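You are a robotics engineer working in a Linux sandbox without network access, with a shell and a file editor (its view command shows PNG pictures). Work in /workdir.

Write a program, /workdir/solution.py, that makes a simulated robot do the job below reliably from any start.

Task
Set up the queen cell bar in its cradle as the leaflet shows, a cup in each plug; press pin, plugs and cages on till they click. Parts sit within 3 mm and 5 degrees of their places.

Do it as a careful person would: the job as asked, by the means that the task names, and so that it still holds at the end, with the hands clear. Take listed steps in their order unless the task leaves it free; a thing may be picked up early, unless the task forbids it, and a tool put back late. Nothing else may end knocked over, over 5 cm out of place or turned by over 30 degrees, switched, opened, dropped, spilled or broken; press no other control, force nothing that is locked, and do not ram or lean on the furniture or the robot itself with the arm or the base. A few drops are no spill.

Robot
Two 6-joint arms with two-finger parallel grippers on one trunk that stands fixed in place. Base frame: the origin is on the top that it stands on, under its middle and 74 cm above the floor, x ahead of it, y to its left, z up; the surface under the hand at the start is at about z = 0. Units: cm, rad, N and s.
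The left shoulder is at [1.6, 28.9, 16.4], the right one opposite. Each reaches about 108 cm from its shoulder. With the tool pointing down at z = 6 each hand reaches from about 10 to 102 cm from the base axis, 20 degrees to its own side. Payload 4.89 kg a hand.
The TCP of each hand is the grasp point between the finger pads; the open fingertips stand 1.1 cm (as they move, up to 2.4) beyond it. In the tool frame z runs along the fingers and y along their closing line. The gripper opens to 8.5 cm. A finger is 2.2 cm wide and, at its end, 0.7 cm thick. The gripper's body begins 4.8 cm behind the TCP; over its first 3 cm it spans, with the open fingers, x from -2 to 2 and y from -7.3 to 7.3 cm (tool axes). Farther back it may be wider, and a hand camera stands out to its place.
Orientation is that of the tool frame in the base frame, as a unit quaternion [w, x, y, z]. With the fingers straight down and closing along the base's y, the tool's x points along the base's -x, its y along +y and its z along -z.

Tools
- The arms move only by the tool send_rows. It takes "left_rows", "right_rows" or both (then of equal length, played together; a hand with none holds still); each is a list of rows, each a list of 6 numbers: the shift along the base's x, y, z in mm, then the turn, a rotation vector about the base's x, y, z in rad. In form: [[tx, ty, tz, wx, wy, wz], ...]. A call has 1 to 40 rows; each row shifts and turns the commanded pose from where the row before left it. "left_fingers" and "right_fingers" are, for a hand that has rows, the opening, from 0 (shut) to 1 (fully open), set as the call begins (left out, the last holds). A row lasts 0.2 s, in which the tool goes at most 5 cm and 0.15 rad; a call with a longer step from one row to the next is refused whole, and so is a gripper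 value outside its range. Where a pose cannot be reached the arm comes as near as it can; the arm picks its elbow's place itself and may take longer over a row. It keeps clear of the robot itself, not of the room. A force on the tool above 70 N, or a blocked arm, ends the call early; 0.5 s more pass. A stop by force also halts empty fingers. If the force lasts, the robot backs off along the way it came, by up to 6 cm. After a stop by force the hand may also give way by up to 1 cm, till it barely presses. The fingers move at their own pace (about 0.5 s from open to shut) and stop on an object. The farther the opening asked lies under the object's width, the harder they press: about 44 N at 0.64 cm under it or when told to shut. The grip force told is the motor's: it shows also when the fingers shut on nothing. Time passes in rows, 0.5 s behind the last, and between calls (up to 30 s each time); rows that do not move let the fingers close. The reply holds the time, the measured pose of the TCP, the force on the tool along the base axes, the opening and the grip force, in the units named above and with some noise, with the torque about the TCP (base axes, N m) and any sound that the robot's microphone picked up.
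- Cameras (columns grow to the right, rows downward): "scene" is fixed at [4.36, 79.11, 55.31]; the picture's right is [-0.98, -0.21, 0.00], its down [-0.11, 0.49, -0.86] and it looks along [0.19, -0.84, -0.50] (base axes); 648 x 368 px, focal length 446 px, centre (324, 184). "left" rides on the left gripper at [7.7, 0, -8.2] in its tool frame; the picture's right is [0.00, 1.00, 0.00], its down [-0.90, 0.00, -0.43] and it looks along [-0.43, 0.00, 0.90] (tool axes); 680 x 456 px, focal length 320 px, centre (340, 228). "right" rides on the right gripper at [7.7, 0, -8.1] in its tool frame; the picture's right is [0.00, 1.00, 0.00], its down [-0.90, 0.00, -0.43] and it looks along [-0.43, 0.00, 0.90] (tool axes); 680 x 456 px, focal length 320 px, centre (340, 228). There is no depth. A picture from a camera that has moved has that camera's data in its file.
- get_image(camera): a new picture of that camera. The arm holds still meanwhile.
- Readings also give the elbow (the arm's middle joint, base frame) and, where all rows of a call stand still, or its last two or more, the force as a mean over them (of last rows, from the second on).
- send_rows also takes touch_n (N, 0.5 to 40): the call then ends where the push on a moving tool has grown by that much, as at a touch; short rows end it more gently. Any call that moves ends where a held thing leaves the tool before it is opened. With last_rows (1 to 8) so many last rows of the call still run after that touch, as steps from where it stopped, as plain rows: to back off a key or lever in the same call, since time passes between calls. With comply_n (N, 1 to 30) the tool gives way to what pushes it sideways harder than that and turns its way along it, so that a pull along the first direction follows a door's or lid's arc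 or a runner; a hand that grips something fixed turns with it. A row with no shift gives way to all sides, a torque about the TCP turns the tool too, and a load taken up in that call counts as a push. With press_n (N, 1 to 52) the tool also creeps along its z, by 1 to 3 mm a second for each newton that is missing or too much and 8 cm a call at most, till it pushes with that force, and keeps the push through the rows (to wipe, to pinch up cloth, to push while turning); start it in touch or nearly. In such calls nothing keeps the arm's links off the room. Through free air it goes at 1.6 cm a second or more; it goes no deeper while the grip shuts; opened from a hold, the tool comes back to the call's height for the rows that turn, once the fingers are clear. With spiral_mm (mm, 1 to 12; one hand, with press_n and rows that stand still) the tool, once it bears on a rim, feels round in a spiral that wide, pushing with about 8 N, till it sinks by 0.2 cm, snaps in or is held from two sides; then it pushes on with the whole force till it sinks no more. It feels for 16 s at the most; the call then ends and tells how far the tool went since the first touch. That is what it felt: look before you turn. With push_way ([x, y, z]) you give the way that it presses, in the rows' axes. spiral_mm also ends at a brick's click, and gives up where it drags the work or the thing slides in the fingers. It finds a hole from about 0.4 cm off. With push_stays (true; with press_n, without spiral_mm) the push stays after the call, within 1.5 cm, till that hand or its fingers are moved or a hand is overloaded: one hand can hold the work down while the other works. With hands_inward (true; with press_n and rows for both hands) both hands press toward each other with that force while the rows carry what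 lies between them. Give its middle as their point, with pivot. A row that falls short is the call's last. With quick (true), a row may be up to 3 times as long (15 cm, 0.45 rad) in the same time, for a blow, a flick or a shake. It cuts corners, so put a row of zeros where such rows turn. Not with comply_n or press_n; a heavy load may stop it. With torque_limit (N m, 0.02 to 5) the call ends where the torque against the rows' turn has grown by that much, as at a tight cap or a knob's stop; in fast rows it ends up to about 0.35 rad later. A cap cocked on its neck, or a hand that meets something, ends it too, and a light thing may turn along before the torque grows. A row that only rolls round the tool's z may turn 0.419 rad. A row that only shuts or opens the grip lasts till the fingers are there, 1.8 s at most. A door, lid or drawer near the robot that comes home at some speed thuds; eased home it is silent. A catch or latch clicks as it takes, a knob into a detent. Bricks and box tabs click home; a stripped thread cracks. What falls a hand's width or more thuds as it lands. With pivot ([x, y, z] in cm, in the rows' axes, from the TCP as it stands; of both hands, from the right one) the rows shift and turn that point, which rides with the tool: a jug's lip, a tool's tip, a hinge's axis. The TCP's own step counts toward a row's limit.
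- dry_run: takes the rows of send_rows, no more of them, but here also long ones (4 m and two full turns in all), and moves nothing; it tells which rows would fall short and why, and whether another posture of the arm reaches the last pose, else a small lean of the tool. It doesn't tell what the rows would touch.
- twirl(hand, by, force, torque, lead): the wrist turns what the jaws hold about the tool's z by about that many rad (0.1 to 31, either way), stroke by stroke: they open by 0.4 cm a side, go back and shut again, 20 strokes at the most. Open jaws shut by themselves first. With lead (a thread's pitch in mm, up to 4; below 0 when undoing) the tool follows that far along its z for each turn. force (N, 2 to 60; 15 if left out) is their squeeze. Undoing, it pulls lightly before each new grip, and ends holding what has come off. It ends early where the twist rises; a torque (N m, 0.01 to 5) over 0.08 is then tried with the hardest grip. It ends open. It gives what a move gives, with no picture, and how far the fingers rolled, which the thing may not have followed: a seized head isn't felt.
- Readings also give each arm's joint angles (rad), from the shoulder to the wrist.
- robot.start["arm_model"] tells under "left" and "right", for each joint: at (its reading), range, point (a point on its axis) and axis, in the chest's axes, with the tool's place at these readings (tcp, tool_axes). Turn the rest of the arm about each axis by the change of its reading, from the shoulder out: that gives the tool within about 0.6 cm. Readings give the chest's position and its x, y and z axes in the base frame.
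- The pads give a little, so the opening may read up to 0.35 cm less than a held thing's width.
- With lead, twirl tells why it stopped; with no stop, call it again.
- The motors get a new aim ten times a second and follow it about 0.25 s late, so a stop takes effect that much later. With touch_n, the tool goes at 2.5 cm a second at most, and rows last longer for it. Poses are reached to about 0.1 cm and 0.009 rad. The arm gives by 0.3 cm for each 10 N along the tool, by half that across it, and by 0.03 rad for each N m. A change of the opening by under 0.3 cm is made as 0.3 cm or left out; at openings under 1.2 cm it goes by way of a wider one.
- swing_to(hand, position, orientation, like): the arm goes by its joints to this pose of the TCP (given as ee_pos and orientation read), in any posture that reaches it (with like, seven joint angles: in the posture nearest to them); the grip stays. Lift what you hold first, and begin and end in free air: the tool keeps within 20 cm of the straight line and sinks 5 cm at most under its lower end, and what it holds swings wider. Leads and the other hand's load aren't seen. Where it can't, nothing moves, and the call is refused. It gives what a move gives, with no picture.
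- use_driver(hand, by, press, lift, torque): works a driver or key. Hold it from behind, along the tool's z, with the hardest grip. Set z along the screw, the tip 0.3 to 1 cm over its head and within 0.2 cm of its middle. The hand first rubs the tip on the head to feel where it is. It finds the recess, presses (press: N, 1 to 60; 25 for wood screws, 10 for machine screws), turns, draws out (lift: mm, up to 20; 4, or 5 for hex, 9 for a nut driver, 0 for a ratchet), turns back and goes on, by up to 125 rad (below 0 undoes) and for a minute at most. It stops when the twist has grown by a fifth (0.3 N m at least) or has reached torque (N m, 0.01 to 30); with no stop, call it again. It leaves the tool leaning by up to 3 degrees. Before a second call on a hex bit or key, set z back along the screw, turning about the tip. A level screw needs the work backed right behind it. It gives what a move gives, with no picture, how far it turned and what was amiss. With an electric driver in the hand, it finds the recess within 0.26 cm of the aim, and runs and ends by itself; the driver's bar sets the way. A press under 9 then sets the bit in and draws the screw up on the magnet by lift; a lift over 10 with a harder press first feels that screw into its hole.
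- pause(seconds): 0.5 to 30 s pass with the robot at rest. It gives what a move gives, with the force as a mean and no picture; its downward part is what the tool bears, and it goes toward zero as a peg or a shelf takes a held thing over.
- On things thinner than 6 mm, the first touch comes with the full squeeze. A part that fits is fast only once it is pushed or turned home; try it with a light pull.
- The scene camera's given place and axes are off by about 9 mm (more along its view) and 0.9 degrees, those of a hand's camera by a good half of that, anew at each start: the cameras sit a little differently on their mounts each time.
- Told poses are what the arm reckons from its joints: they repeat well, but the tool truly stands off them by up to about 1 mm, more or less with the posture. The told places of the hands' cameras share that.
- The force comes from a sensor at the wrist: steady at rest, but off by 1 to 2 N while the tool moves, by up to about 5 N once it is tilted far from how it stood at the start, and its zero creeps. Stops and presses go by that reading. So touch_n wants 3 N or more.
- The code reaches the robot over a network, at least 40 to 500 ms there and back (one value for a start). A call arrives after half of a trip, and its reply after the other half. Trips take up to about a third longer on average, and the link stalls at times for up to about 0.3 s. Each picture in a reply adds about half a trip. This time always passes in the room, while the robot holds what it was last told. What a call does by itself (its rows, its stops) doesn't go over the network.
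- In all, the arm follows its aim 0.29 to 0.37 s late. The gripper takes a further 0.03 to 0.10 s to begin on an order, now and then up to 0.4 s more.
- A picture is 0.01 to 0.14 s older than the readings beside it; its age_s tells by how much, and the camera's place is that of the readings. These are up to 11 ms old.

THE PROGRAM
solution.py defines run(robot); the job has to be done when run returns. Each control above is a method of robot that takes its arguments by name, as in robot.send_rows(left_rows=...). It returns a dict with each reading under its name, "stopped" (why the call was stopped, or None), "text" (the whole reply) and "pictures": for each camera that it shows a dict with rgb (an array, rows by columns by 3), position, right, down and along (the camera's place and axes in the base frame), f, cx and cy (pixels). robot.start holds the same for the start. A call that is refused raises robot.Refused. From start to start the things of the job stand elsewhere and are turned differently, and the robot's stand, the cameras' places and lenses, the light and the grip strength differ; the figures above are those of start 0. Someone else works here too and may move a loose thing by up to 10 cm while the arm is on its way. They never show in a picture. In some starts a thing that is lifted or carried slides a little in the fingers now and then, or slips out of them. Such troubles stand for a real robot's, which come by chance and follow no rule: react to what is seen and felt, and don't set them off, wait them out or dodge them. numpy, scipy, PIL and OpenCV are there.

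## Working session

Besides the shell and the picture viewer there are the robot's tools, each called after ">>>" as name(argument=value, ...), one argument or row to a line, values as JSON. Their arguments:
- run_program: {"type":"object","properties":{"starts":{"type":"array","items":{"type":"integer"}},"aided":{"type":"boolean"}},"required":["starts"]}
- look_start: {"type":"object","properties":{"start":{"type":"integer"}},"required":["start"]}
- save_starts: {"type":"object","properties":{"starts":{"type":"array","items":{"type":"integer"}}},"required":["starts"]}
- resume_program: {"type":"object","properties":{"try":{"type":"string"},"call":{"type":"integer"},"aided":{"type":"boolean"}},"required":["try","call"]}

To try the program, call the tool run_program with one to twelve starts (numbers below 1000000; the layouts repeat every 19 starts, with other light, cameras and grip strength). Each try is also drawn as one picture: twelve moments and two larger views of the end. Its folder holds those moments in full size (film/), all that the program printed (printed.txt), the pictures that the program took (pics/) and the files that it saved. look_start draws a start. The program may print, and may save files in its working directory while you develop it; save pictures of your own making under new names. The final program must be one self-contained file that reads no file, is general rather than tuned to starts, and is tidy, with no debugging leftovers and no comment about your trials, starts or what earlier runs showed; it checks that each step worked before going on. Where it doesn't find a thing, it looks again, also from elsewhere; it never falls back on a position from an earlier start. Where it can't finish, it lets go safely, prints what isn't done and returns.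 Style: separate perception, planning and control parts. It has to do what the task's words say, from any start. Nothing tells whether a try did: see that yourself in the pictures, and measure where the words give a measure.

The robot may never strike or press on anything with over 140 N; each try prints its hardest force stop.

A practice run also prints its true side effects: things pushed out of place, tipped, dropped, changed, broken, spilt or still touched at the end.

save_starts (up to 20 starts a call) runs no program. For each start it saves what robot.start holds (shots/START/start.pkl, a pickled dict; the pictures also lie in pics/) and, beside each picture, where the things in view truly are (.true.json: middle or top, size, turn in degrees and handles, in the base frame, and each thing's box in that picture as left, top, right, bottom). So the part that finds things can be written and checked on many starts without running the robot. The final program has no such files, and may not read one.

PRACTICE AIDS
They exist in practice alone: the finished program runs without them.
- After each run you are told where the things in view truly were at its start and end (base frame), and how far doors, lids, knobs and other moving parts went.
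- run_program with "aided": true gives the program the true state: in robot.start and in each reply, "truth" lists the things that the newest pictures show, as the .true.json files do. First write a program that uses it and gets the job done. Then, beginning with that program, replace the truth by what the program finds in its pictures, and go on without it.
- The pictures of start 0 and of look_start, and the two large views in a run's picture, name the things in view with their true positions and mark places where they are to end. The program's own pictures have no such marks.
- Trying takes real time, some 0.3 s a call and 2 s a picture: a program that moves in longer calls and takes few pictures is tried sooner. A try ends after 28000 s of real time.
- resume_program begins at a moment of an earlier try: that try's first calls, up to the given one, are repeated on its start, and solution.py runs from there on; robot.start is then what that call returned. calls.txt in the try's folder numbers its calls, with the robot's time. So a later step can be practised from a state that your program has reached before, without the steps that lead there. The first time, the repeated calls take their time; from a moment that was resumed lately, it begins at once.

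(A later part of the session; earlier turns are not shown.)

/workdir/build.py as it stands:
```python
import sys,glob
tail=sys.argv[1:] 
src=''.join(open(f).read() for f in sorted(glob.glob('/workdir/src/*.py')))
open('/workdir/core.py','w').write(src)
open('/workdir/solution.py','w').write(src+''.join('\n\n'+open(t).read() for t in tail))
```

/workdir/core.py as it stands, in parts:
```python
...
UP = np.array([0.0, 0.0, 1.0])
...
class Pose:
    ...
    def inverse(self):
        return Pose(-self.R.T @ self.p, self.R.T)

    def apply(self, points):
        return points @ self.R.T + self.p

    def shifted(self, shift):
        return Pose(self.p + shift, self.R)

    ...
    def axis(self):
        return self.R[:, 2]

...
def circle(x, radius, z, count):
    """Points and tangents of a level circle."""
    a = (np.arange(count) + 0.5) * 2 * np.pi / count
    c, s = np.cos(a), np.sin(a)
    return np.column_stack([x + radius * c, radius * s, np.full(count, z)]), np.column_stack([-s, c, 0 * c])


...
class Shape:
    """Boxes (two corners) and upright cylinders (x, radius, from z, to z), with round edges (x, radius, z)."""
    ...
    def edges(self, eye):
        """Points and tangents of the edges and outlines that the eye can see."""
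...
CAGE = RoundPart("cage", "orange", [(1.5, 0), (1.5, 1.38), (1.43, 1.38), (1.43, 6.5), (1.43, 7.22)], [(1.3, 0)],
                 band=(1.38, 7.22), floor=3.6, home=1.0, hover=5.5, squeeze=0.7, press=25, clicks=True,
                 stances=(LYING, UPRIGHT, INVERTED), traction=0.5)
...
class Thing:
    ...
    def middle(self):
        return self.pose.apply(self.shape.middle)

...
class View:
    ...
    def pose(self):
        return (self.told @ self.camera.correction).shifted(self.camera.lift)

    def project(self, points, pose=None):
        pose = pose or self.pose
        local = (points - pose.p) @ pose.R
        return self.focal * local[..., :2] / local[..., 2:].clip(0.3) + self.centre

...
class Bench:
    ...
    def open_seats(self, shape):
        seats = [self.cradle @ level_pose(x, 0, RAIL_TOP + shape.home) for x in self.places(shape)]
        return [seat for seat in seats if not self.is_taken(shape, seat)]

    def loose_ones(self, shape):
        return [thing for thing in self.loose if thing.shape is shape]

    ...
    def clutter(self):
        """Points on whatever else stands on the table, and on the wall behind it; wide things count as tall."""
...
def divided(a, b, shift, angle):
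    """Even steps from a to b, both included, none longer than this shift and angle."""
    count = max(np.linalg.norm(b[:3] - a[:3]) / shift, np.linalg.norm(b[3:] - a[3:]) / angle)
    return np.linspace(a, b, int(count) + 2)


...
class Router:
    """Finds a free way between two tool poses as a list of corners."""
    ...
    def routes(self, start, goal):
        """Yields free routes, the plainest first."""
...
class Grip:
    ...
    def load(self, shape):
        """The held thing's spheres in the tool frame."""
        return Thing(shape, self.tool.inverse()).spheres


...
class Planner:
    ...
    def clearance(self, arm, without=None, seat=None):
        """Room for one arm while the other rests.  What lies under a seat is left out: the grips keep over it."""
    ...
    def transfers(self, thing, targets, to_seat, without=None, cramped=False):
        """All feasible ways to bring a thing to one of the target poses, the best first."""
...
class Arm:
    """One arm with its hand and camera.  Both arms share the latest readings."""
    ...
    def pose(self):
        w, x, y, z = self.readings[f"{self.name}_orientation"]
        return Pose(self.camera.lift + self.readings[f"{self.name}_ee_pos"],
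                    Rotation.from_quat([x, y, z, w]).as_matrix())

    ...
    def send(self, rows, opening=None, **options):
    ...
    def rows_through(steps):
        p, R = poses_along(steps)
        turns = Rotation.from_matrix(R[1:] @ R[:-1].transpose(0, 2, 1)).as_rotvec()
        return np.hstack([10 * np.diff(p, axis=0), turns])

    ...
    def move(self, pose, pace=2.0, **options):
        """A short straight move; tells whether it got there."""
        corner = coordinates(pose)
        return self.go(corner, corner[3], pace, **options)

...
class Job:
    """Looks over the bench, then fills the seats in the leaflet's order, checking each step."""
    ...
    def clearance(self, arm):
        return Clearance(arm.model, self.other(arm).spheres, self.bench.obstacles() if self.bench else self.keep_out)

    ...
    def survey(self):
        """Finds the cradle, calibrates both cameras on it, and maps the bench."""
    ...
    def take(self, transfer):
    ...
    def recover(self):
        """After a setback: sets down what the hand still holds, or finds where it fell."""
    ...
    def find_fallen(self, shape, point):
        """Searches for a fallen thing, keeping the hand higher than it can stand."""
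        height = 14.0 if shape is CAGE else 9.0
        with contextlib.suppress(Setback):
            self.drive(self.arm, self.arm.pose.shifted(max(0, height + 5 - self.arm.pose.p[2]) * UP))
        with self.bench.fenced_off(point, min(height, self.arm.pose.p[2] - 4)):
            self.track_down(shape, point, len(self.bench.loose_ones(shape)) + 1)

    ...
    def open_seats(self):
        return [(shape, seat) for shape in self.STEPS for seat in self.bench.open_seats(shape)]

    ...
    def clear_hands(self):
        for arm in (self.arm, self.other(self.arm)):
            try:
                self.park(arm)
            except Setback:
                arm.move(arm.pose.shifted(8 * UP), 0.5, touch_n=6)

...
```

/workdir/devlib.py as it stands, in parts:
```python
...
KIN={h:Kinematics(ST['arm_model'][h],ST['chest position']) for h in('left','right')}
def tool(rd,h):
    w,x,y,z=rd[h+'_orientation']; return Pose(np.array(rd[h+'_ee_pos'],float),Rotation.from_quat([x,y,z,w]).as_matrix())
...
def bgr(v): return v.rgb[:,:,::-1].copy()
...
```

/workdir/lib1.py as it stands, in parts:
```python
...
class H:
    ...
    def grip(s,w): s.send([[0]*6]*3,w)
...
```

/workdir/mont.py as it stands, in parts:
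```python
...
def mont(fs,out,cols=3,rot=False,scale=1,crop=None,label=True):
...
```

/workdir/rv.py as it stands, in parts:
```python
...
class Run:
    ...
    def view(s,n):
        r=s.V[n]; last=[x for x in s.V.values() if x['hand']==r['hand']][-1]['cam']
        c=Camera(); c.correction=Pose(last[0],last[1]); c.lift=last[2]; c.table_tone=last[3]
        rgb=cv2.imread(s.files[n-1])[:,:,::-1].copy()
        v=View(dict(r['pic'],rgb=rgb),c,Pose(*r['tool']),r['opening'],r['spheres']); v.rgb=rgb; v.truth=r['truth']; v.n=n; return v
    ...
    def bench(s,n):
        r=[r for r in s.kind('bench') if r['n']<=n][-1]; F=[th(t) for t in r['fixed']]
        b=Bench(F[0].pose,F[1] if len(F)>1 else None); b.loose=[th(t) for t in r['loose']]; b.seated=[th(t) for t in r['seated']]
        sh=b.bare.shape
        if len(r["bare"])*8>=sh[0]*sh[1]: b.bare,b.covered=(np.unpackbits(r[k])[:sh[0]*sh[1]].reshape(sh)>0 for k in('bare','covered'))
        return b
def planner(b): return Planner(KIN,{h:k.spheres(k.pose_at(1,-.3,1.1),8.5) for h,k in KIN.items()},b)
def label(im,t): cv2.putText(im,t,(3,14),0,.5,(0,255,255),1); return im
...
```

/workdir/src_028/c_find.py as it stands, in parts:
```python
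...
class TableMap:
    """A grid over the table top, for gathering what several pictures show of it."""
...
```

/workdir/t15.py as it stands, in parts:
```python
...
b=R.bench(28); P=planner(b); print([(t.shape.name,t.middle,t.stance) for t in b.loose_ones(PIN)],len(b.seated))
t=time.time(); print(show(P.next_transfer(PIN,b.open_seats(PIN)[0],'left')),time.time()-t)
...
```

>>> run_program(
  starts=[15],
  aided=true,
)

```text
start 15: the program ran to its end; ended at 193 s after 150 calls; force stops 0; side effects: none; picture: runs/033_start15/film.png
truly, at the start (base frame, cm): cell bar middle [16.9, 13.2, 0.9], turned -101.0 degrees; cell cup middle [47.0, 8.6, 0.9], turned -22.0 degrees; cell cup middle [48.8, 4.4, 0.9], turned 61.0 degrees; cell cup middle [28.2, -11.7, 0.9], turned -44.0 degrees; cup plug middle [25.1, 35.7, 1.1], turned -170.0 degrees; queen cage middle [47.9, -28.6, 1.5], turned 103.0 degrees; cup plug middle [30.3, 12.8, 1.1], turned 76.0 degrees; queen cage middle [26.5, -18.9, 1.5], turned -16.0 degrees; cup plug middle [16.6, 32.0, 1.1], turned 61.0 degrees; queen cage middle [26.4, 2.3, 1.5], turned 47.0 degrees; cup plug middle [33.6, 22.2, 1.1], turned 171.0 degrees; queen cage middle [46.0, -7.6, 1.5], turned -85.0 degrees; year pin middle [27.4, -30.6, 0.8], turned 9.0 degrees; leaflet middle [65.1, -11.6, 13.3], turned -85.0 degrees; top bar middle [49.9, 60.5, 0.9], turned -90.0 degrees
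truly, at the end (base frame, cm): cell bar middle [16.9, 13.2, 0.9], turned -101.0 degrees; cell cup middle [47.0, 8.6, 0.9], turned -22.0 degrees; cell cup middle [48.8, 4.4, 0.9], turned 61.0 degrees; cell cup middle [28.2, -11.7, 0.9], turned -44.0 degrees; cup plug middle [25.1, 35.7, 1.1], turned -170.0 degrees; queen cage middle [47.9, -28.6, 1.5], turned 103.0 degrees; queen cage middle [26.5, -18.9, 1.5], turned -16.0 degrees; cup plug middle [16.6, 32.0, 1.1], turned 61.0 degrees; queen cage middle [26.4, 2.3, 1.5], turned 47.0 degrees; queen cage middle [46.0, -7.6, 1.5], turned -85.0 degrees; year pin middle [27.4, -30.6, 0.8], turned 9.0 degrees
uld meet the robot's body; short by 2.1 cm and 0.0 rad; no clear posture reaches the last pose from here)
1.57 0 0 right hand would fall short: row 12, 13, 14, 15, 16, 17, 18, 19 (row 12: the arm would meet the robot's body; short by 0.8 cm and 0.0 rad; no clear posture reaches the last pose from here)
1.57 0 -45 right hand would fall short: row 12, 13, 14, 15, 16, 17, 18, 19 (row 12: the arm would meet the robot's body; short by 0.9 cm and 0.0 rad; no clear posture reaches the last pose from here)
1.57 0 -90 right hand would fall short: row 1, 2, 3, 12, 13, 14, 15, 16, 17, 18, 19 (row 1: the arm would meet the robot's body; short by 2.1 cm and 0.0 rad; no clear posture reaches the last pose from here)
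0 0.6 0 right hand would fall short: row 15, 16, 17, 18, 19 (row 15: the arm would meet the robot's body; short by 0.5 cm and 0.0 rad; no clear posture reaches the last pose from here)
0 0.6 -45 right hand would fall short: row 5, 6, 7, 8, 9, 10, 11, 12, 13, 14, 15, 16, 17, 18, 19 (row 5: the arm would meet the robot's body; short by 1.1 cm and 0.0 rad; no clear posture reaches the last pose from here)
0 0.6 -90 the right arm has no free way
0 0.9 0 right hand would fall short: row 15, 16, 17, 18, 19 (row 15: the arm would meet the robot's body; short by 1.1 cm and 0.0 rad; no clear posture reaches the last pose from here)
0 0.9 -45 right hand would fall short: row 7, 8, 9, 10, 11, 12, 13, 14, 15, 16, 17, 18, 19 (row 7: the arm would meet the robot's body; short by 0.8 cm and 0.0 rad; no clear posture reaches the last pose from here)
0 0.9 -90 the right arm has no free way
3.14 -0.6 0 right hand would fall short: row 15, 16, 17, 18, 19 (row 15: the arm would meet the robot's body; short by 0.4 cm and 0.0 rad; no clear posture reaches the last pose from here)
3.14 -0.6 -45 right hand would fall short: row 15, 16, 17, 18, 19 (row 15: the arm would meet the robot's body; short by 0.5 cm and 0.0 rad; no clear posture reaches the last pose from here)
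3.141592653589793 -0.6 -90 the right arm has no free way
3.14 -0.9 0 right hand would fall short: row 15, 16, 17, 18, 19 (row 15: the arm would meet the robot's body; short by 1.1 cm and 0.0 rad; no clear posture reaches the last pose from here)
3.14 -0.9 -45 right hand would fall short: row 7, 8, 9, 10, 11, 12, 13, 14, 15, 16, 17, 18, 19 (row 7: the arm would meet the robot's body; short by 0.8 cm and 0.0 rad; no clear posture reaches the last pose from here)
3.141592653589793 -0.9 -90 the right arm has no free way
```

```bash
cd /workdir && python build.py rec.py; head -14 runs/033_start15/printed.txt | cut -c1-200; python - <<'E'
from rv import *
R=Run('033_start15'); ns=sorted(R.V)[-9:]
ims=[label(bgr(R.view(n)),f'#{n}') for n in ns]
mont(ims,'v/m.jpg',3,scale=.8)
E
```

```text
mast 100 None
mast 135 (20, array([ 17.5, -10. ,  20.4]))
mast 180 (21, array([20.2, -0.9, 20.4]))
mast 225 (22, array([15.2, 12.9, 20.4]))
mast 260 (23, array([ 8.8, 17.6, 20.6]))
above (24, array([ 7.8,  0.9, 31.9]))
base 180 (25, array([ 21.3, -27.9,  25.1]))
base 240 (26, array([ 12. , -17.1,  27.1]))
base 130 None
0 0 0 right hand would fall short: row 11, 12, 13, 14, 15, 16, 17, 18, 19 (row 11: the arm would meet the robot's body; short by 0.9 cm and 0.0 rad; no clear posture reaches the last pose from here)
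0 0 -45 right hand would fall short: row 11, 12, 13, 14, 15, 16, 17, 18, 19 (row 11: the arm would meet the robot's body; short by 1.1 cm and 0.0 rad; no clear posture reaches the last pose from here)
0 0 -90 right hand would fall short: row 1, 2, 3, 10, 11, 12, 13, 14, 15, 16, 17, 18, 19 (row 1: the arm would meet the robot's body; short by 2.1 cm and 0.0 rad; no clear posture reaches the last pos
1.57 0 0 right hand would fall short: row 12, 13, 14, 15, 16, 17, 18, 19 (row 12: the arm would meet the robot's body; short by 0.8 cm and 0.0 rad; no clear posture reaches the last pose from here)
1.57 0 -45 right hand would fall short: row 12, 13, 14, 15, 16, 17, 18, 19 (row 12: the arm would meet the robot's body; short by 0.9 cm and 0.0 rad; no clear posture reaches the last pose from here)
```

View /workdir/v/m.jpg

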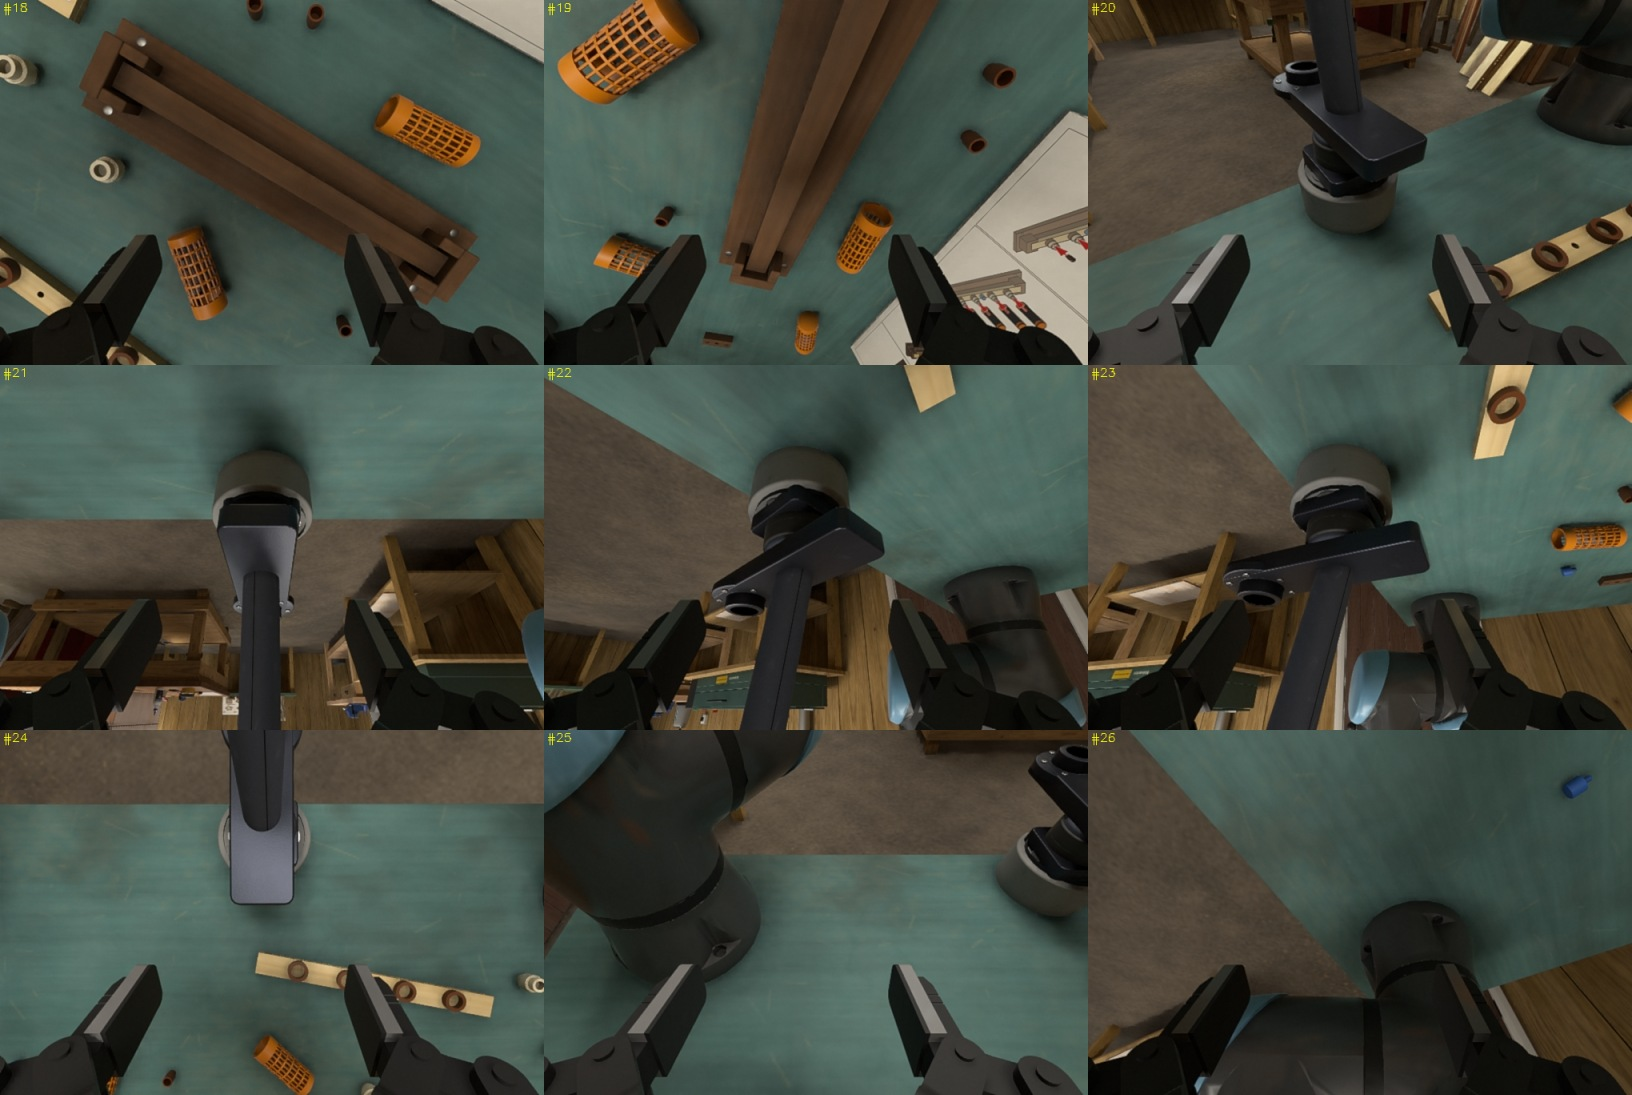

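```bash
cd /workdir && cat > t40.py <<'E'
from rv import *
from scipy.optimize import least_squares
R=Run('033_start15'); V={n:R.view(n) for n in range(20,27)}
def tri(obs):
    return least_squares(lambda p:np.concatenate([V[n].project(p)-np.array(u)/.8 for n,u in obs]),[5,0,8.]).x
print(tri([(24,(231,173)),(20,(284,165))]),tri([(24,(294,173)),(20,(338,139))]),tri([(24,(231,173)),(20,(284,165)),(21,(220,162))]))
print('pole',tri([(24,(262,98)),(20,(257,112))]))
def draw(v,P,c):
    for p in v.project(P): cv2.circle(im,(int(p[0]),int(p[1])),1,c,-1)
ims=[]
plate=Shape('p',boxes=[((-13,-2.4,9.3),(7.7,2.4,10.9))],cylinders=[(0,4.4,0,4.3)],rings=[(0,4.4,0),(0,4.4,4.3)],pitch=.5)
for n in (20,21,23,24,25,26):
    v=V[n]; im=bgr(v); draw(v,plate.edges(v.pose.p)[0],(0,255,255))
    draw(v,np.array([(-0.15*z,0,z) for z in np.arange(10,60,.5)]),(255,0,255))
    for z in (0,): draw(v,circle(0,7.5,z,60)[0]+(1.6,-28.9,0),(0,255,0))
    ims.append(im)
mont(ims,'v/m.jpg',3,scale=.8)
E
python t40.py
```

```text
[ 7.3   -2.387 10.501] [ 7.099  2.688 10.511] [6.184 0.022 9.351]
pole [ 0.872 -0.094 10.677]
```

View /workdir/v/m.jpg

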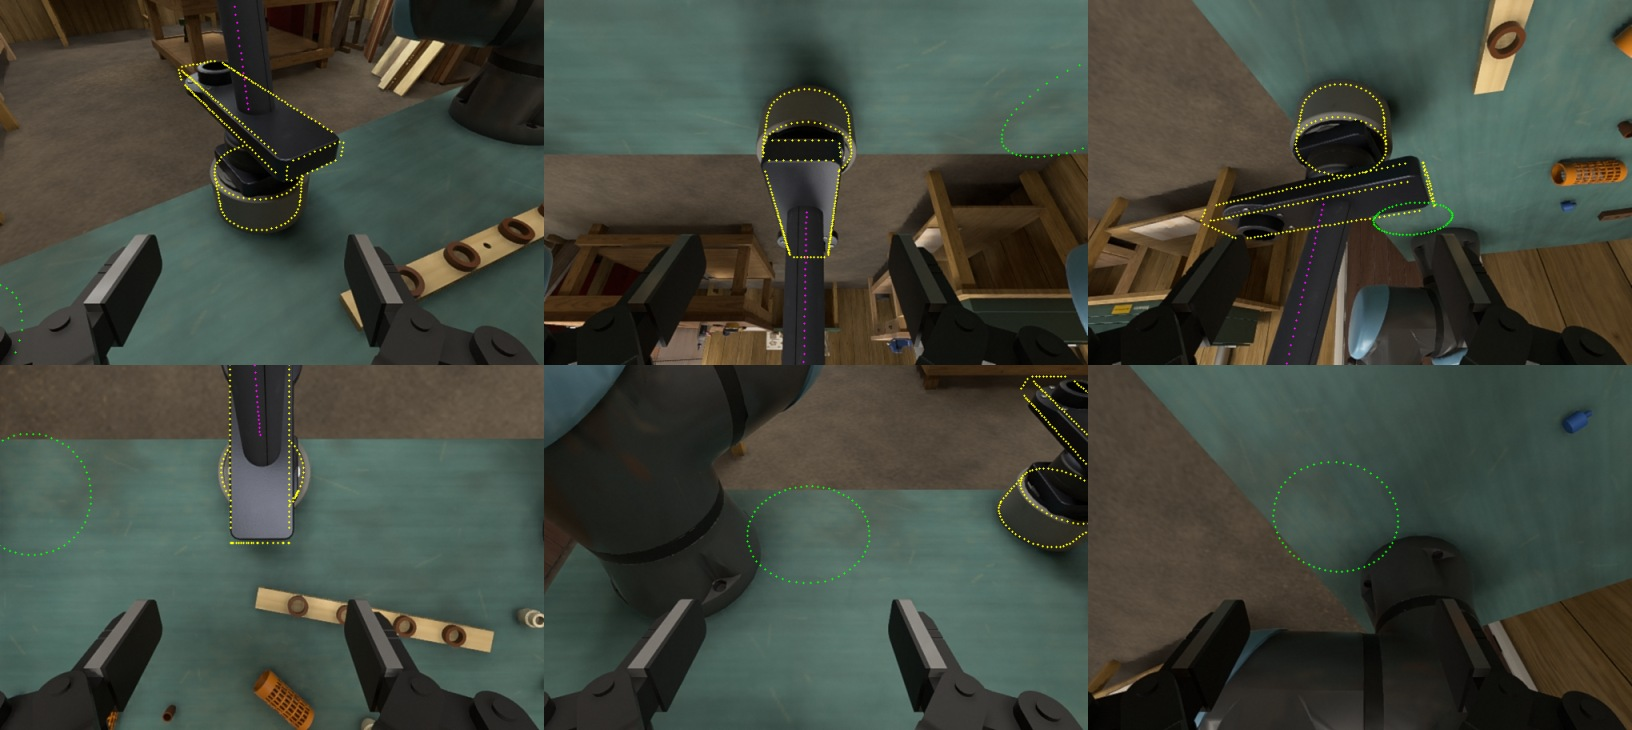

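```bash
cd /workdir && cat > exp_roll.py <<'E'
# practice only: lets cages fall on purpose at two paces, to see how far they roll
def run(robot):
    job=Job(robot); job.survey(); rng=np.random.default_rng(int(abs(robot.start['pictures']['scene']['position'][0])*1000))
    for n in range(18):
        try:
            things=[t for t in job.bench.loose_ones(CAGE) if not t.is_overturned]
            if not things: break
            seat=job.bench.open_seats(CAGE)[rng.integers(4)]
            ways=[w for t in things for w in job.planner.transfers(t,[seat],True)[:1]]
            if not ways: break
            w=max(ways,key=lambda w:np.linalg.norm(w.thing.middle-seat.p)*rng.uniform(.4,1)); job.take(w); arm=job.arm
            arm.move(arm.pose.shifted(3*UP)); shape,grip=job.held
            goal=(w.place.pose@grip.tool).shifted(5.5*UP)
            route=next(Router(job.clearance(arm),arm.opening,grip.load(shape)).routes(arm.pose,goal))
            pace=(4.0,1.5)[n%2]
            steps=np.vstack([route[0],*[divided(a,b,pace,0.13)[1:] for a,b in zip(route,route[1:])]]); rows=list(Arm.rows_through(steps))
            k=max(1,int(round(len(rows)*rng.uniform(.15,.6))))
            for f in range(0,k,40): arm.send(rows[f:min(k,f+40)])
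            # open on the move
            back=min(k,3); arm.send([-r for r in rows[k-back:k][::-1]]); arm.send(rows[k-back:k+1]); 
            at=(arm.pose@grip.tool.inverse()); v=np.linalg.norm(rows[k][:2])/2
            arm.send(rows[k+1:k+5],grip.width+0.9); job.held=None; robot.pause(seconds=6)
            count=len(job.bench.loose_ones(CAGE)); job.find_fallen(CAGE,at.apply(CAGE.middle))
            L=job.bench.loose_ones(CAGE)
            print('DROP',pace,'v',round(v,1),'at',at.apply(CAGE.middle).round(),'axis',at.axis.round(1),'->',(L[-1].middle.round(),round(np.linalg.norm((L[-1].middle-at.apply(CAGE.middle))[:2]),1)) if len(L)>count else 'far',file=open('drops.txt','a'))
        except (Setback,StopIteration) as e:
            print('set',e,file=open('drops.txt','a')); job.recover()
    job.clear_hands()
E
sed -i 's/^            # open on the move$//; s/^            back=min(k,3).*$//' exp_roll.py; python build.py exp_roll.py
```

```text
(no output)
```

>>> run_program(
  starts=[17,13,16,2,7,11],
  aided=true,
)

```text
start 17: the program ran to its end; ended at 886 s after 470 calls; force stops 0; side effects: none; picture: runs/034_start17/film.png
truly, at the start (base frame, cm): cell bar middle [16.6, -16.3, 0.9], turned 34.0 degrees; cell cup middle [34.8, 3.7, 0.9], turned 74.0 degrees; cell cup middle [58.9, 9.7, 0.9], turned 46.0 degrees; cell cup middle [31.7, 16.5, 0.9], turned 7.0 degrees; cell cup middle [17.8, 13.5, 0.9], turned -110.0 degrees; cup plug middle [48.7, 8.4, 1.1], turned -104.0 degrees; queen cage middle [28.6, -68.7, 1.5], turned -156.0 degrees; cup plug middle [35.3, 23.2, 1.1], turned 5.0 degrees; queen cage middle [38.4, -51.7, 1.5], turned 14.0 degrees; cup plug middle [29.5, 10.5, 1.1], turned -26.0 degrees; queen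 cage middle [46.6, -17.0, 1.5], turned 109.0 degrees; cup plug middle [47.3, -24.7, 1.1], turned 138.0 degrees; queen cage middle [45.8, -38.1, 1.5], turned 46.0 degrees; year pin middle [47.4, -47.2, 0.8], turned 103.0 degrees; leaflet middle [64.5, -19.8, 13.3], turned -91.0 degrees
truly, at the end (base frame, cm): cell bar middle [16.6, -16.3, 0.9], turned 34.0 degrees; cell cup middle [34.8, 3.7, 0.9], turned 74.0 degrees; cell cup middle [58.9, 9.7, 0.9], turned 46.0 degrees; cell cup middle [31.7, 16.5, 0.9], turned 7.0 degrees; cell cup middle [17.8, 13.5, 0.9], turned -110.0 degrees; cup plug middle [48.7, 8.4, 1.1], turned -104.0 degrees; queen cage middle [25.6, -28.3, 1.5], turned -10.0 degrees; cup plug middle [35.3, 23.2, 1.1], turned 5.0 degrees; queen cage middle [19.5, -25.8, 1.5], turned -1.0 degrees; cup plug middle [29.5, 10.5, 1.1], turned -26.0 degrees; queen cage middle [53.5, -20.0, 1.5], turned -178.0 degrees; cup plug middle [48.3, -24.3, 1.1], turned 142.0 degrees; queen cage middle [46.3, -26.5, 1.5], turned 8.0 degrees; year pin middle [47.4, -47.2, 0.8], turned 103.0 degrees

start 13: the program ran to its end; ended at 892 s after 393 calls; force stops 0; side effects: none; picture: runs/034_start13/film.png
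truly, at the start (base frame, cm): cell bar middle [12.6, -24.2, 0.9], turned -148.0 degrees; cup plug middle [24.5, 19.7, 1.1], turned 65.0 degrees; queen cage middle [42.6, -49.2, 1.5], turned -167.0 degrees; cup plug middle [62.9, 18.4, 1.1], turned 103.0 degrees; queen cage middle [35.6, -35.2, 1.5], turned 161.0 degrees; cup plug middle [46.8, 19.5, 1.1], turned 45.0 degrees; queen cage middle [39.6, -41.0, 1.5], turned -177.0 degrees; cup plug middle [18.4, 0.5, 1.1], turned 151.0 degrees; queen cage middle [53.6, -54.0, 1.5], turned -3.0 degrees; year pin middle [44.7, -21.7, 0.8], turned -85.0 degrees; leaflet middle [58.6, -15.8, 13.3], turned -88.0 degrees
truly, at the end (base frame, cm): cell bar middle [12.5, -24.3, 0.9], turned -148.0 degrees; cell cup middle [8.7, -5.2, 0.6], turned 101.0 degrees; cell cup middle [32.6, 4.0, 0.6], turned -147.0 degrees; cell cup middle [18.0, 16.3, 0.9], turned 8.0 degrees; cup plug middle [24.5, 19.7, 1.1], turned 65.0 degrees; queen cage middle [28.2, -24.9, 1.5], turned 137.0 degrees; cup plug middle [62.9, 18.4, 1.1], turned 103.0 degrees; queen cage middle [34.9, -30.1, 1.4], turned -71.0 degrees; cup plug middle [46.8, 19.5, 1.1], turned 45.0 degrees; queen cage middle [32.7, -28.6, 3.4], turned -50.0 degrees; cup plug middle [18.4, 0.5, 1.1], turned 151.0 degrees; queen cage middle [11.4, -7.8, 1.5], turned 9.0 degrees; year pin middle [44.7, -21.7, 0.8], turned -85.0 degrees

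start 16: the program ran to its end; ended at 1572 s after 560 calls; force stops 0; side effects: none; picture: runs/034_start16/film.png
truly, at the start (base frame, cm): cell bar middle [16.9, 5.5, 0.9], turned -114.0 degrees; cell cup middle [47.7, 4.6, 0.9], turned -45.0 degrees; cell cup middle [35.9, 27.5, 0.9], turned -153.0 degrees; cell cup middle [51.1, 30.1, 0.9], turned 148.0 degrees; cell cup middle [29.8, 38.1, 0.9], turned -22.0 degrees; cup plug middle [38.4, 9.0, 1.1], turned -104.0 degrees; queen cage middle [45.8, -32.1, 1.5], turned -79.0 degrees; cup plug middle [35.1, 22.2, 1.1], turned 77.0 degrees; queen cage middle [22.7, -33.6, 1.5], turned -15.0 degrees; cup plug middle [42.9, 4.3, 1.1], turned 161.0 degrees; queen cage middle [49.7, -47.3, 1.5], turned 64.0 degrees; cup plug middle [24.9, -21.2, 1.1], turned 54.0 degrees; queen cage middle [46.5, -13.8, 1.5], turned 94.0 degrees; year pin middle [32.2, -26.8, 0.8], turned 92.0 degrees; leaflet middle [64.5, -7.0, 13.3], turned -96.0 degrees; top bar middle [49.9, 50.5, 0.9], turned -90.0 degrees
truly, at the end (base frame, cm): cell bar middle [16.9, 5.5, 0.9], turned -114.0 degrees; cell cup middle [47.7, 4.6, 0.9], turned -45.0 degrees; cell cup middle [35.9, 27.5, 0.9], turned -153.0 degrees; cell cup middle [51.1, 30.1, 0.9], turned 148.0 degrees; cell cup middle [29.8, 38.1, 0.9], turned -22.0 degrees; cup plug middle [38.4, 9.0, 1.1], turned -104.0 degrees; queen cage middle [43.8, -4.2, 2.5], turned 122.0 degrees; cup plug middle [35.1, 22.2, 1.1], turned 77.0 degrees; queen cage middle [11.2, -32.7, 1.4], turned 22.0 degrees; cup plug middle [42.9, 4.3, 1.1], turned 161.0 degrees; queen cage middle [40.0, -9.7, 2.4], turned 178.0 degrees; cup plug middle [24.8, -20.7, 1.1], turned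 54.0 degrees; queen cage middle [43.8, -11.0, 1.4], turned 169.0 degrees; year pin middle [32.2, -26.8, 0.8], turned 92.0 degrees

start 2: the program ran to its end; ended at 613 s after 312 calls; force stops 0; side effects: cell cage on the floor; picture: runs/034_start2/film.png
truly, at the start (base frame, cm): cell bar middle [29.5, -9.6, 0.9], turned -96.0 degrees; cell cup middle [50.7, 26.0, 0.9], turned 65.0 degrees; cup plug middle [26.0, 16.7, 1.1], turned 78.0 degrees; queen cage middle [23.8, -30.8, 1.5], turned 42.0 degrees; cup plug middle [25.6, 21.7, 1.1], turned -88.0 degrees; queen cage middle [18.8, -12.6, 1.5], turned 46.0 degrees; cup plug middle [20.6, -2.3, 1.1], turned 69.0 degrees; queen cage middle [22.8, -45.7, 1.5], turned -70.0 degrees; cup plug middle [45.3, 29.2, 1.1], turned -167.0 degrees; queen cage middle [43.0, -4.2, 1.5], turned 94.0 degrees; year pin middle [37.3, -39.1, 0.8], turned -56.0 degrees; leaflet middle [65.4, -2.3, 13.3], turned -91.0 degrees
truly, at the end (base frame, cm): cell bar middle [29.5, -9.6, 0.9], turned -96.0 degrees; cell cup middle [35.2, 27.3, 0.9], turned 179.0 degrees; cell cup middle [14.5, 18.3, 0.9], turned -156.0 degrees; cell cup middle [14.4, -0.8, 0.9], turned -142.0 degrees; cup plug middle [26.0, 16.7, 1.1], turned 78.0 degrees; cup plug middle [25.6, 21.7, 1.1], turned -88.0 degrees; queen cage middle [26.9, 1.1, 3.6], turned 80.0 degrees; cup plug middle [19.9, -2.3, 1.1], turned 69.0 degrees; queen cage middle [16.7, -38.3, 1.5], turned 17.0 degrees; cup plug middle [45.3, 29.2, 1.1], turned -167.0 degrees; queen cage middle [54.6, 2.7, 1.5], turned 179.0 degrees; year pin middle [39.4, -46.3, 0.8], turned -102.0 degrees

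start 7: the program ran to its end; ended at 1195 s after 507 calls; force stops 0; side effects: none; picture: runs/034_start7/film.png
truly, at the start (base frame, cm): cell bar middle [22.2, 19.7, 0.9], turned -100.0 degrees; cell cup middle [54.0, -8.7, 0.9], turned -116.0 degrees; cell cup middle [46.1, 4.1, 0.9], turned 126.0 degrees; cell cup middle [48.1, -1.0, 0.9], turned 98.0 degrees; cup plug middle [34.9, 25.4, 1.1], turned 143.0 degrees; queen cage middle [21.0, -11.1, 1.5], turned 29.0 degrees; cup plug middle [30.6, 1.9, 1.1], turned 93.0 degrees; queen cage middle [51.7, -16.3, 1.5], turned 134.0 degrees; cup plug middle [45.3, 32.3, 1.1], turned 29.0 degrees; queen cage middle [44.3, -7.2, 1.5], turned 64.0 degrees; cup plug middle [30.1, -18.9, 1.1], turned 163.0 degrees; queen cage middle [36.9, -41.6, 1.5], turned 167.0 degrees; year pin middle [50.8, -38.1, 0.8], turned 92.0 degrees; leaflet middle [68.1, -12.6, 13.3], turned -89.0 degrees; top bar middle [49.9, 50.5, 0.9], turned -90.0 degrees; top bar middle [44.6, 50.5, 0.9], turned -90.0 degrees
truly, at the end (base frame, cm): cell bar middle [22.2, 19.7, 0.9], turned -100.0 degrees; cell cup middle [57.7, -3.8, 0.6], turned -7.0 degrees; cell cup middle [20.1, -4.9, 0.9], turned 9.0 degrees; cell cup middle [46.1, 4.1, 0.9], turned 126.0 degrees; cell cup middle [48.1, -1.0, 0.9], turned 98.0 degrees; cup plug middle [34.9, 25.4, 1.1], turned 143.0 degrees; queen cage middle [23.5, -6.7, 1.5], turned 160.0 degrees; cup plug middle [30.6, 1.9, 1.1], turned 93.0 degrees; queen cage middle [47.8, -13.4, 1.5], turned 48.0 degrees; cup plug middle [45.3, 32.3, 1.1], turned 29.0 degrees; queen cage middle [44.5, -5.0, 1.9], turned -115.0 degrees; cup plug middle [30.1, -18.9, 1.1], turned 163.0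 degrees; queen cage middle [36.9, -41.6, 1.5], turned 167.0 degrees; year pin middle [52.2, -38.3, 0.8], turned -1.0 degrees

start 11: the program ran to its end; ended at 1108 s after 515 calls; force stops 0; side effects: none; picture: runs/034_start11/film.png
truly, at the start (base frame, cm): cell bar middle [51.9, 5.7, 0.9], turned 92.0 degrees; cell cup middle [21.0, 40.4, 0.9], turned 146.0 degrees; cell cup middle [52.5, 24.3, 0.9], turned 20.0 degrees; cell cup middle [44.9, 31.9, 0.9], turned -9.0 degrees; cell cup middle [34.7, 42.2, 0.9], turned 141.0 degrees; cup plug middle [20.8, 29.0, 1.1], turned 68.0 degrees; queen cage middle [41.1, -23.1, 1.5], turned 11.0 degrees; cup plug middle [9.7, 25.5, 1.1], turned 142.0 degrees; queen cage middle [52.9, -34.9, 1.5], turned 20.0 degrees; cup plug middle [44.0, -5.4, 1.1], turned -31.0 degrees; queen cage middle [29.5, -4.2, 1.5], turned -112.0 degrees; cup plug middle [32.6, 13.5, 1.1], turned -96.0 degrees; queen cage middle [49.1, -26.5, 1.5], turned -106.0 degrees; year pin middle [42.6, -36.4, 0.8], turned -19.0 degrees; leaflet middle [66.8, 0.2, 13.3], turned -93.0 degrees
truly, at the end (base frame, cm): cell bar middle [52.0, 5.7, 0.9], turned 92.0 degrees; cell cup middle [21.0, 40.4, 0.9], turned 146.0 degrees; cell cup middle [52.5, 24.3, 0.9], turned 20.0 degrees; cell cup middle [44.9, 31.9, 0.9], turned -9.0 degrees; cell cup middle [34.7, 42.2, 0.9], turned 141.0 degrees; cup plug middle [20.8, 29.0, 1.1], turned 68.0 degrees; queen cage middle [7.2, 4.5, 1.5], turned -19.0 degrees; cup plug middle [9.7, 25.5, 1.1], turned 142.0 degrees; queen cage middle [49.7, -7.1, 2.1], turned 96.0 degrees; cup plug middle [45.7, -5.3, 1.1], turned -42.0 degrees; queen cage middle [26.1, 2.7, 3.6],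 turned -3.0 degrees; cup plug middle [32.6, 13.5, 1.1], turned -96.0 degrees; queen cage middle [43.1, -3.6, 1.4], turned -3.0 degrees; year pin middle [42.6, -36.4, 0.8], turned -19.0 degrees
```

```bash
cd /workdir && python build.py rec.py; cat runs/034*/drops.txt | grep -v DROP | sort | uniq -c; python - <<'E'
import glob,re,numpy as np
D={}
for f in glob.glob('runs/034*/drops.txt'):
    for l in open(f):
        m=re.match(r'DROP (\S+) v (\S+) at \[(.*?)\] axis \[(.*?)\] -> (.*)',l)
        if m: D.setdefault(m[1],[]).append((99 if 'far' in m[5] else float(re.findall(r'[\d.]+',m[5].split('),')[-1].replace('np.float64',''))[0]),float(m[2]),float(m[3].split()[2]),float(m[4].split()[2])))
for k,v in D.items():
    v=np.array(sorted(v)); print(k,len(v),'dist',v[:,0].round().astype(int).tolist()); print('  z',v[:,2].astype(int).tolist()); print('  axz',v[:,3].tolist()); print('  v',v[:,1].tolist())
E
```

```text
      1 set it is not where it was seen
      3 set it lies otherwise than planned for
      9 set the fingers met something on their way in
      1 set the fingers shut to 3.40 cm on what should be 2.86 cm wide
4.0 43 dist [1, 1, 1, 1, 1, 2, 2, 3, 3, 3, 3, 4, 5, 5, 5, 6, 7, 7, 8, 8, 8, 9, 9, 9, 10, 12, 13, 14, 14, 14, 15, 15, 16, 16, 16, 17, 18, 19, 20, 21, 23, 99, 99]
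  z [7, 8, 5, 6, 6, 9, 6, 17, 8, 6, 7, 8, 13, 8, 25, 8, 12, 15, 7, 13, 6, 12, 14, 6, 8, 13, 7, 9, 8, 6, 6, 12, 9, 8, 12, 7, 8, 13, 6, 8, 19, 7, 13]
  axz [0.6, 0.7, 0.2, 0.3, 0.3, 0.8, 0.4, 0.3, 0.7, 0.4, 0.6, 0.7, 0.3, 0.8, 0.1, 0.7, 0.6, 0.0, 0.6, 0.1, 0.3, 0.7, 0.1, 0.3, 0.7, 0.1, 0.6, 0.8, 0.8, 0.3, 0.4, 0.2, 0.8, 0.7, 0.2, 0.6, 0.7, 0.0, 0.4, 0.7, 0.8, 0.6, 0.4]
  v [6.9, 3.7, 5.4, 7.1, 5.5, 6.0, 4.6, 12.3, 3.6, 3.9, 4.0, 9.1, 10.9, 6.2, 8.2, 5.9, 5.6, 11.5, 5.3, 12.8, 5.4, 9.4, 8.5, 3.5, 6.9, 7.5, 5.0, 5.3, 13.3, 6.0, 3.5, 4.9, 3.7, 5.8, 14.8, 5.0, 7.1, 9.2, 8.5, 4.1, 7.3, 3.5, 7.5]
1.5 41 dist [0, 2, 2, 2, 2, 2, 2, 2, 3, 3, 3, 4, 4, 4, 4, 4, 4, 5, 6, 7, 8, 8, 8, 9, 10, 10, 10, 10, 10, 10, 12, 12, 15, 16, 16, 17, 99, 99, 99, 99, 99]
  z [7, 7, 7, 6, 5, 7, 6, 5, 9, 13, 9, 13, 13, 6, 6, 8, 7, 6, 13, 13, 7, 7, 13, 7, 7, 6, 6, 12, 13, 8, 7, 12, 8, 19, 13, 12, 14, 14, 7, 13, 13]
  axz [0.6, 0.6, 0.5, 0.3, 0.3, 0.5, 0.4, 0.2, 0.8, -0.0, 0.8, 0.1, 0.4, 0.4, 0.3, 0.7, 0.6, 0.4, 0.2, 0.6, 0.6, 0.6, 0.1, 0.6, 0.6, 0.3, 0.5, 0.4, 0.7, 0.7, 0.5, 0.6, 0.7, 0.2, 0.6, 0.6, -0.0, -0.0, 0.6, 0.3, 0.3]
  v [5.9, 6.6, 4.0, 7.0, 2.7, 3.9, 5.8, 6.8, 7.0, 5.9, 6.3, 7.1, 5.3, 6.6, 2.6, 3.3, 4.4, 4.5, 6.8, 5.2, 5.3, 3.8, 6.6, 6.6, 5.0, 4.1, 6.2, 2.4, 7.1, 5.5, 4.6, 1.6, 3.2, 2.7, 7.4, 7.3, 3.4, 6.6, 6.9, 7.4, 7.4]
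```

```bash
cd /workdir && grep -n "MAST\|class TableMap" -A0 src/*.py; sed -n '/^class TableMap/,/^def /p' src/c_find.py | head -30; sed -n '/^class View/,/def project/p' src/b_view.py; grep -n "def blocked" -A22 src/b_view.py; python - <<'E'
from rv import *
R=Run('032_start500002'); b=R.bench(70); c=b.clutter(); c=c[c[:,0]<16]
for z0,z1 in ((0,1),(2.5,4)):
    s=c[(c[:,2]>z0)&(c[:,2]<z1)]; print(z0,len(s))
    im=np.zeros((24,120),int)
    for x,y,_ in s:
        if -60<y<60 and x>-8: im[int(x+8),int(y+60)]=1
    print('\n'.join(''.join('#' if v else '.' for v in r) for r in im[4:]))
print(KIN['right'].base, TableMap.POINTS[0,0])
E
```

```text
src/c_find.py:17:class TableMap:
--
src/e_plan.py:21:    MAST = np.array([(-0.15 * z, 0, z, 6.0) for z in range(2, 70, 4)])
--
src/e_plan.py:26:        self.others = np.vstack([other_spheres, self.MAST])[None]
class TableMap:
    """A grid over the table top, for gathering what several pictures show of it."""

    PITCH = 0.4
    POINTS = np.stack(np.meshgrid(np.arange(-14, 90, PITCH), np.arange(-90, 90, PITCH), [0.0],
                                  indexing="ij"), axis=-1)[:, :, 0]

    @classmethod
    def share(cls, views, masks, z=0.0):
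        """For each cell, in what share of the views that see it the mask is set."""
        hits, seen = 0, 0
        for view, mask in zip(views, masks):
            pixels = view.project(cls.POINTS + z * UP)
            shown = view.inside(pixels) & ~view.read(view.blocked, pixels)
            hits, seen = hits + (shown & view.read(mask, pixels)), seen + shown
        return hits / np.maximum(seen, 1)

    @classmethod
    def oblongs(cls, evidence, length, width, yaws, allowed=True):
        """Yields the merit and pose of oblongs that are full of evidence with none round them, best first."""
        steps = cls.PITCH * np.arange(-(half := int(np.hypot(length, width) / 2 / cls.PITCH) + 6), half + 1)
        merits = []
        for yaw in yaws:
            along = np.abs(steps[:, None] * np.cos(yaw) + steps * np.sin(yaw)) - length / 2
            across = np.abs(steps * np.cos(yaw) - steps[:, None] * np.sin(yaw)) - width / 2
            out = np.maximum(along, across)
            inner, border = (out < 0) & (out > -2), (out > 0) & (out < 1.6)
            kernel = inner / inner.sum() - border / border.sum()
            merits.append(cv2.filter2D(evidence.astype(np.float32), -1, kernel, borderType=cv2.BORDER_REPLICATE))
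        merit, turned = np.where(allowed, np.max(merits, axis=0), -1), np.argmax(merits, axis=0)
class View:
    """One picture, with its pixels sorted by colour."""

    def __init__(self, picture, camera, tool, opening, robot_spheres):
        axes = np.column_stack([picture["right"], picture["down"], picture["along"]])
        self.told = Pose(np.array(picture["position"], float), Rotation.from_matrix(axes).as_matrix())
        self.camera, self.tool, self.opening, self.robot_spheres = camera, tool, opening, robot_spheres
        self.focal, self.centre = picture["f"], np.array([picture["cx"], picture["cy"]]) - 0.5
        rgb = np.asarray(picture["rgb"], np.float32)
        self.size = rgb.shape[:2]
        self.lab = cv2.cvtColor(cv2.GaussianBlur(rgb, (0, 0), 0.6) / 255, cv2.COLOR_RGB2Lab) * np.float32([1, 1.5, 1])
        self.colours = self.sort_colours(cv2.GaussianBlur(rgb, (0, 0), 0.8))
        self.robot_mask = None, None

    def sort_colours(self, rgb):
        """Colours are told by their ratios, measured against the table's."""
        log = np.log(rgb + 8)
        ratios = log[..., [0, 2]] - log[..., [1]]
        if self.camera.table_tone is None:
            lit = ratios[rgb[..., 1] > 0.8 * np.median(rgb[..., 1])]
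            self.camera.table_tone = np.median(lit[lit[:, 0] < np.percentile(lit[:, 0], 10) + 0.08], axis=0)
        red, blue = np.moveaxis(ratios - self.camera.table_tone, 2, 0)
        self.blueness = blue
        table = (red < 0.15) & (np.abs(blue) < 0.27)
        light = rgb[..., 1] / (np.median(rgb[..., 1][table]) if table.any() else 100)
        orange = (blue < -0.55) & (red > 0.55)
        brown = (red + 0.5 * blue > 0.36) & (red > 0.38) & ~orange
        plain = ~table & ~orange & ~brown & (blue < 0.27)
        cream = plain & ((light > 0.85) | (light > 0.45) & (blue < -0.1))
        return {"table": table, "blue": blue >= 0.27, "orange": orange, "brown": brown,
                "cream": cream, "dark": plain & ~cream}

    @property
    def blocked(self):
        """Pixels that the fingers or the arms may cover."""
        if self.robot_mask[0] is not self.camera.correction:
            self.robot_mask = self.camera.correction, self.draw_robot()
        return self.robot_mask[1]

    def draw_robot(self):
        mask = np.zeros(self.size, np.uint8)
        for solid in finger_solids(self.opening):
            self.fill(mask, self.tool.apply(solid))
        mask = cv2.dilate(mask, np.ones((9, 9), np.uint8))
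        local = self.pose.inverse().apply(self.robot_spheres[:, :3])
        for centre, depth, radius in zip(self.robot_spheres[:, :3], local[:, 2], self.robot_spheres[:, 3]):
            if depth > radius + 1:
                self.fill(mask, centre + radius * BALL)
        return mask > 0

    @property
    def pose(self):
        return (self.told @ self.camera.correction).shifted(self.camera.lift)

    def project(self, points, pose=None):
49:    def blocked(self):
50-        """Pixels that the fingers or the arms may cover."""
51-        if self.robot_mask[0] is not self.camera.correction:
52-            self.robot_mask = self.camera.correction, self.draw_robot()
53-        return self.robot_mask[1]
54-
55-    def draw_robot(self):
56-        mask = np.zeros(self.size, np.uint8)
57-        for solid in finger_solids(self.opening):
58-            self.fill(mask, self.tool.apply(solid))
59-        mask = cv2.dilate(mask, np.ones((9, 9), np.uint8))
60-        local = self.pose.inverse().apply(self.robot_spheres[:, :3])
61-        for centre, depth, radius in zip(self.robot_spheres[:, :3], local[:, 2], self.robot_spheres[:, 3]):
62-            if depth > radius + 1:
63-                self.fill(mask, centre + radius * BALL)
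64-        return mask > 0
65-
66-    @property
67-    def pose(self):
68-        return (self.told @ self.camera.correction).shifted(self.camera.lift)
69-
70-    def project(self, points, pose=None):
71-        pose = pose or self.pose
0 840
........................................................###########.....................................................
........................................................###########.....................................................
.......................................................############.....................................................
.......................................................###..######......................................................
.......................................................#......###.......................................................
........................................................#.#..####.......................................................
........................................................#########.......................................................
........................................................########........................................................
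.........................................................######.........................................................
........................................................................................................................
........................................................................................................................
........................................................................................................................
........................................................................................................................
........................................................................................................................
........................................................................................................................
........................................................................................................................
........................................................................................................................
........................................................................................................................
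........................................................................................................................
........................................................................................................................
2.5 0
........................................................................................................................
........................................................................................................................
........................................................................................................................
........................................................................................................................
........................................................................................................................
........................................................................................................................
........................................................................................................................
........................................................................................................................
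........................................................................................................................
........................................................................................................................
........................................................................................................................
........................................................................................................................
........................................................................................................................
........................................................................................................................
........................................................................................................................
........................................................................................................................
........................................................................................................................
........................................................................................................................
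........................................................................................................................
........................................................................................................................
[  6.01 -42.01  16.41] [-14. -90.   0.]
```

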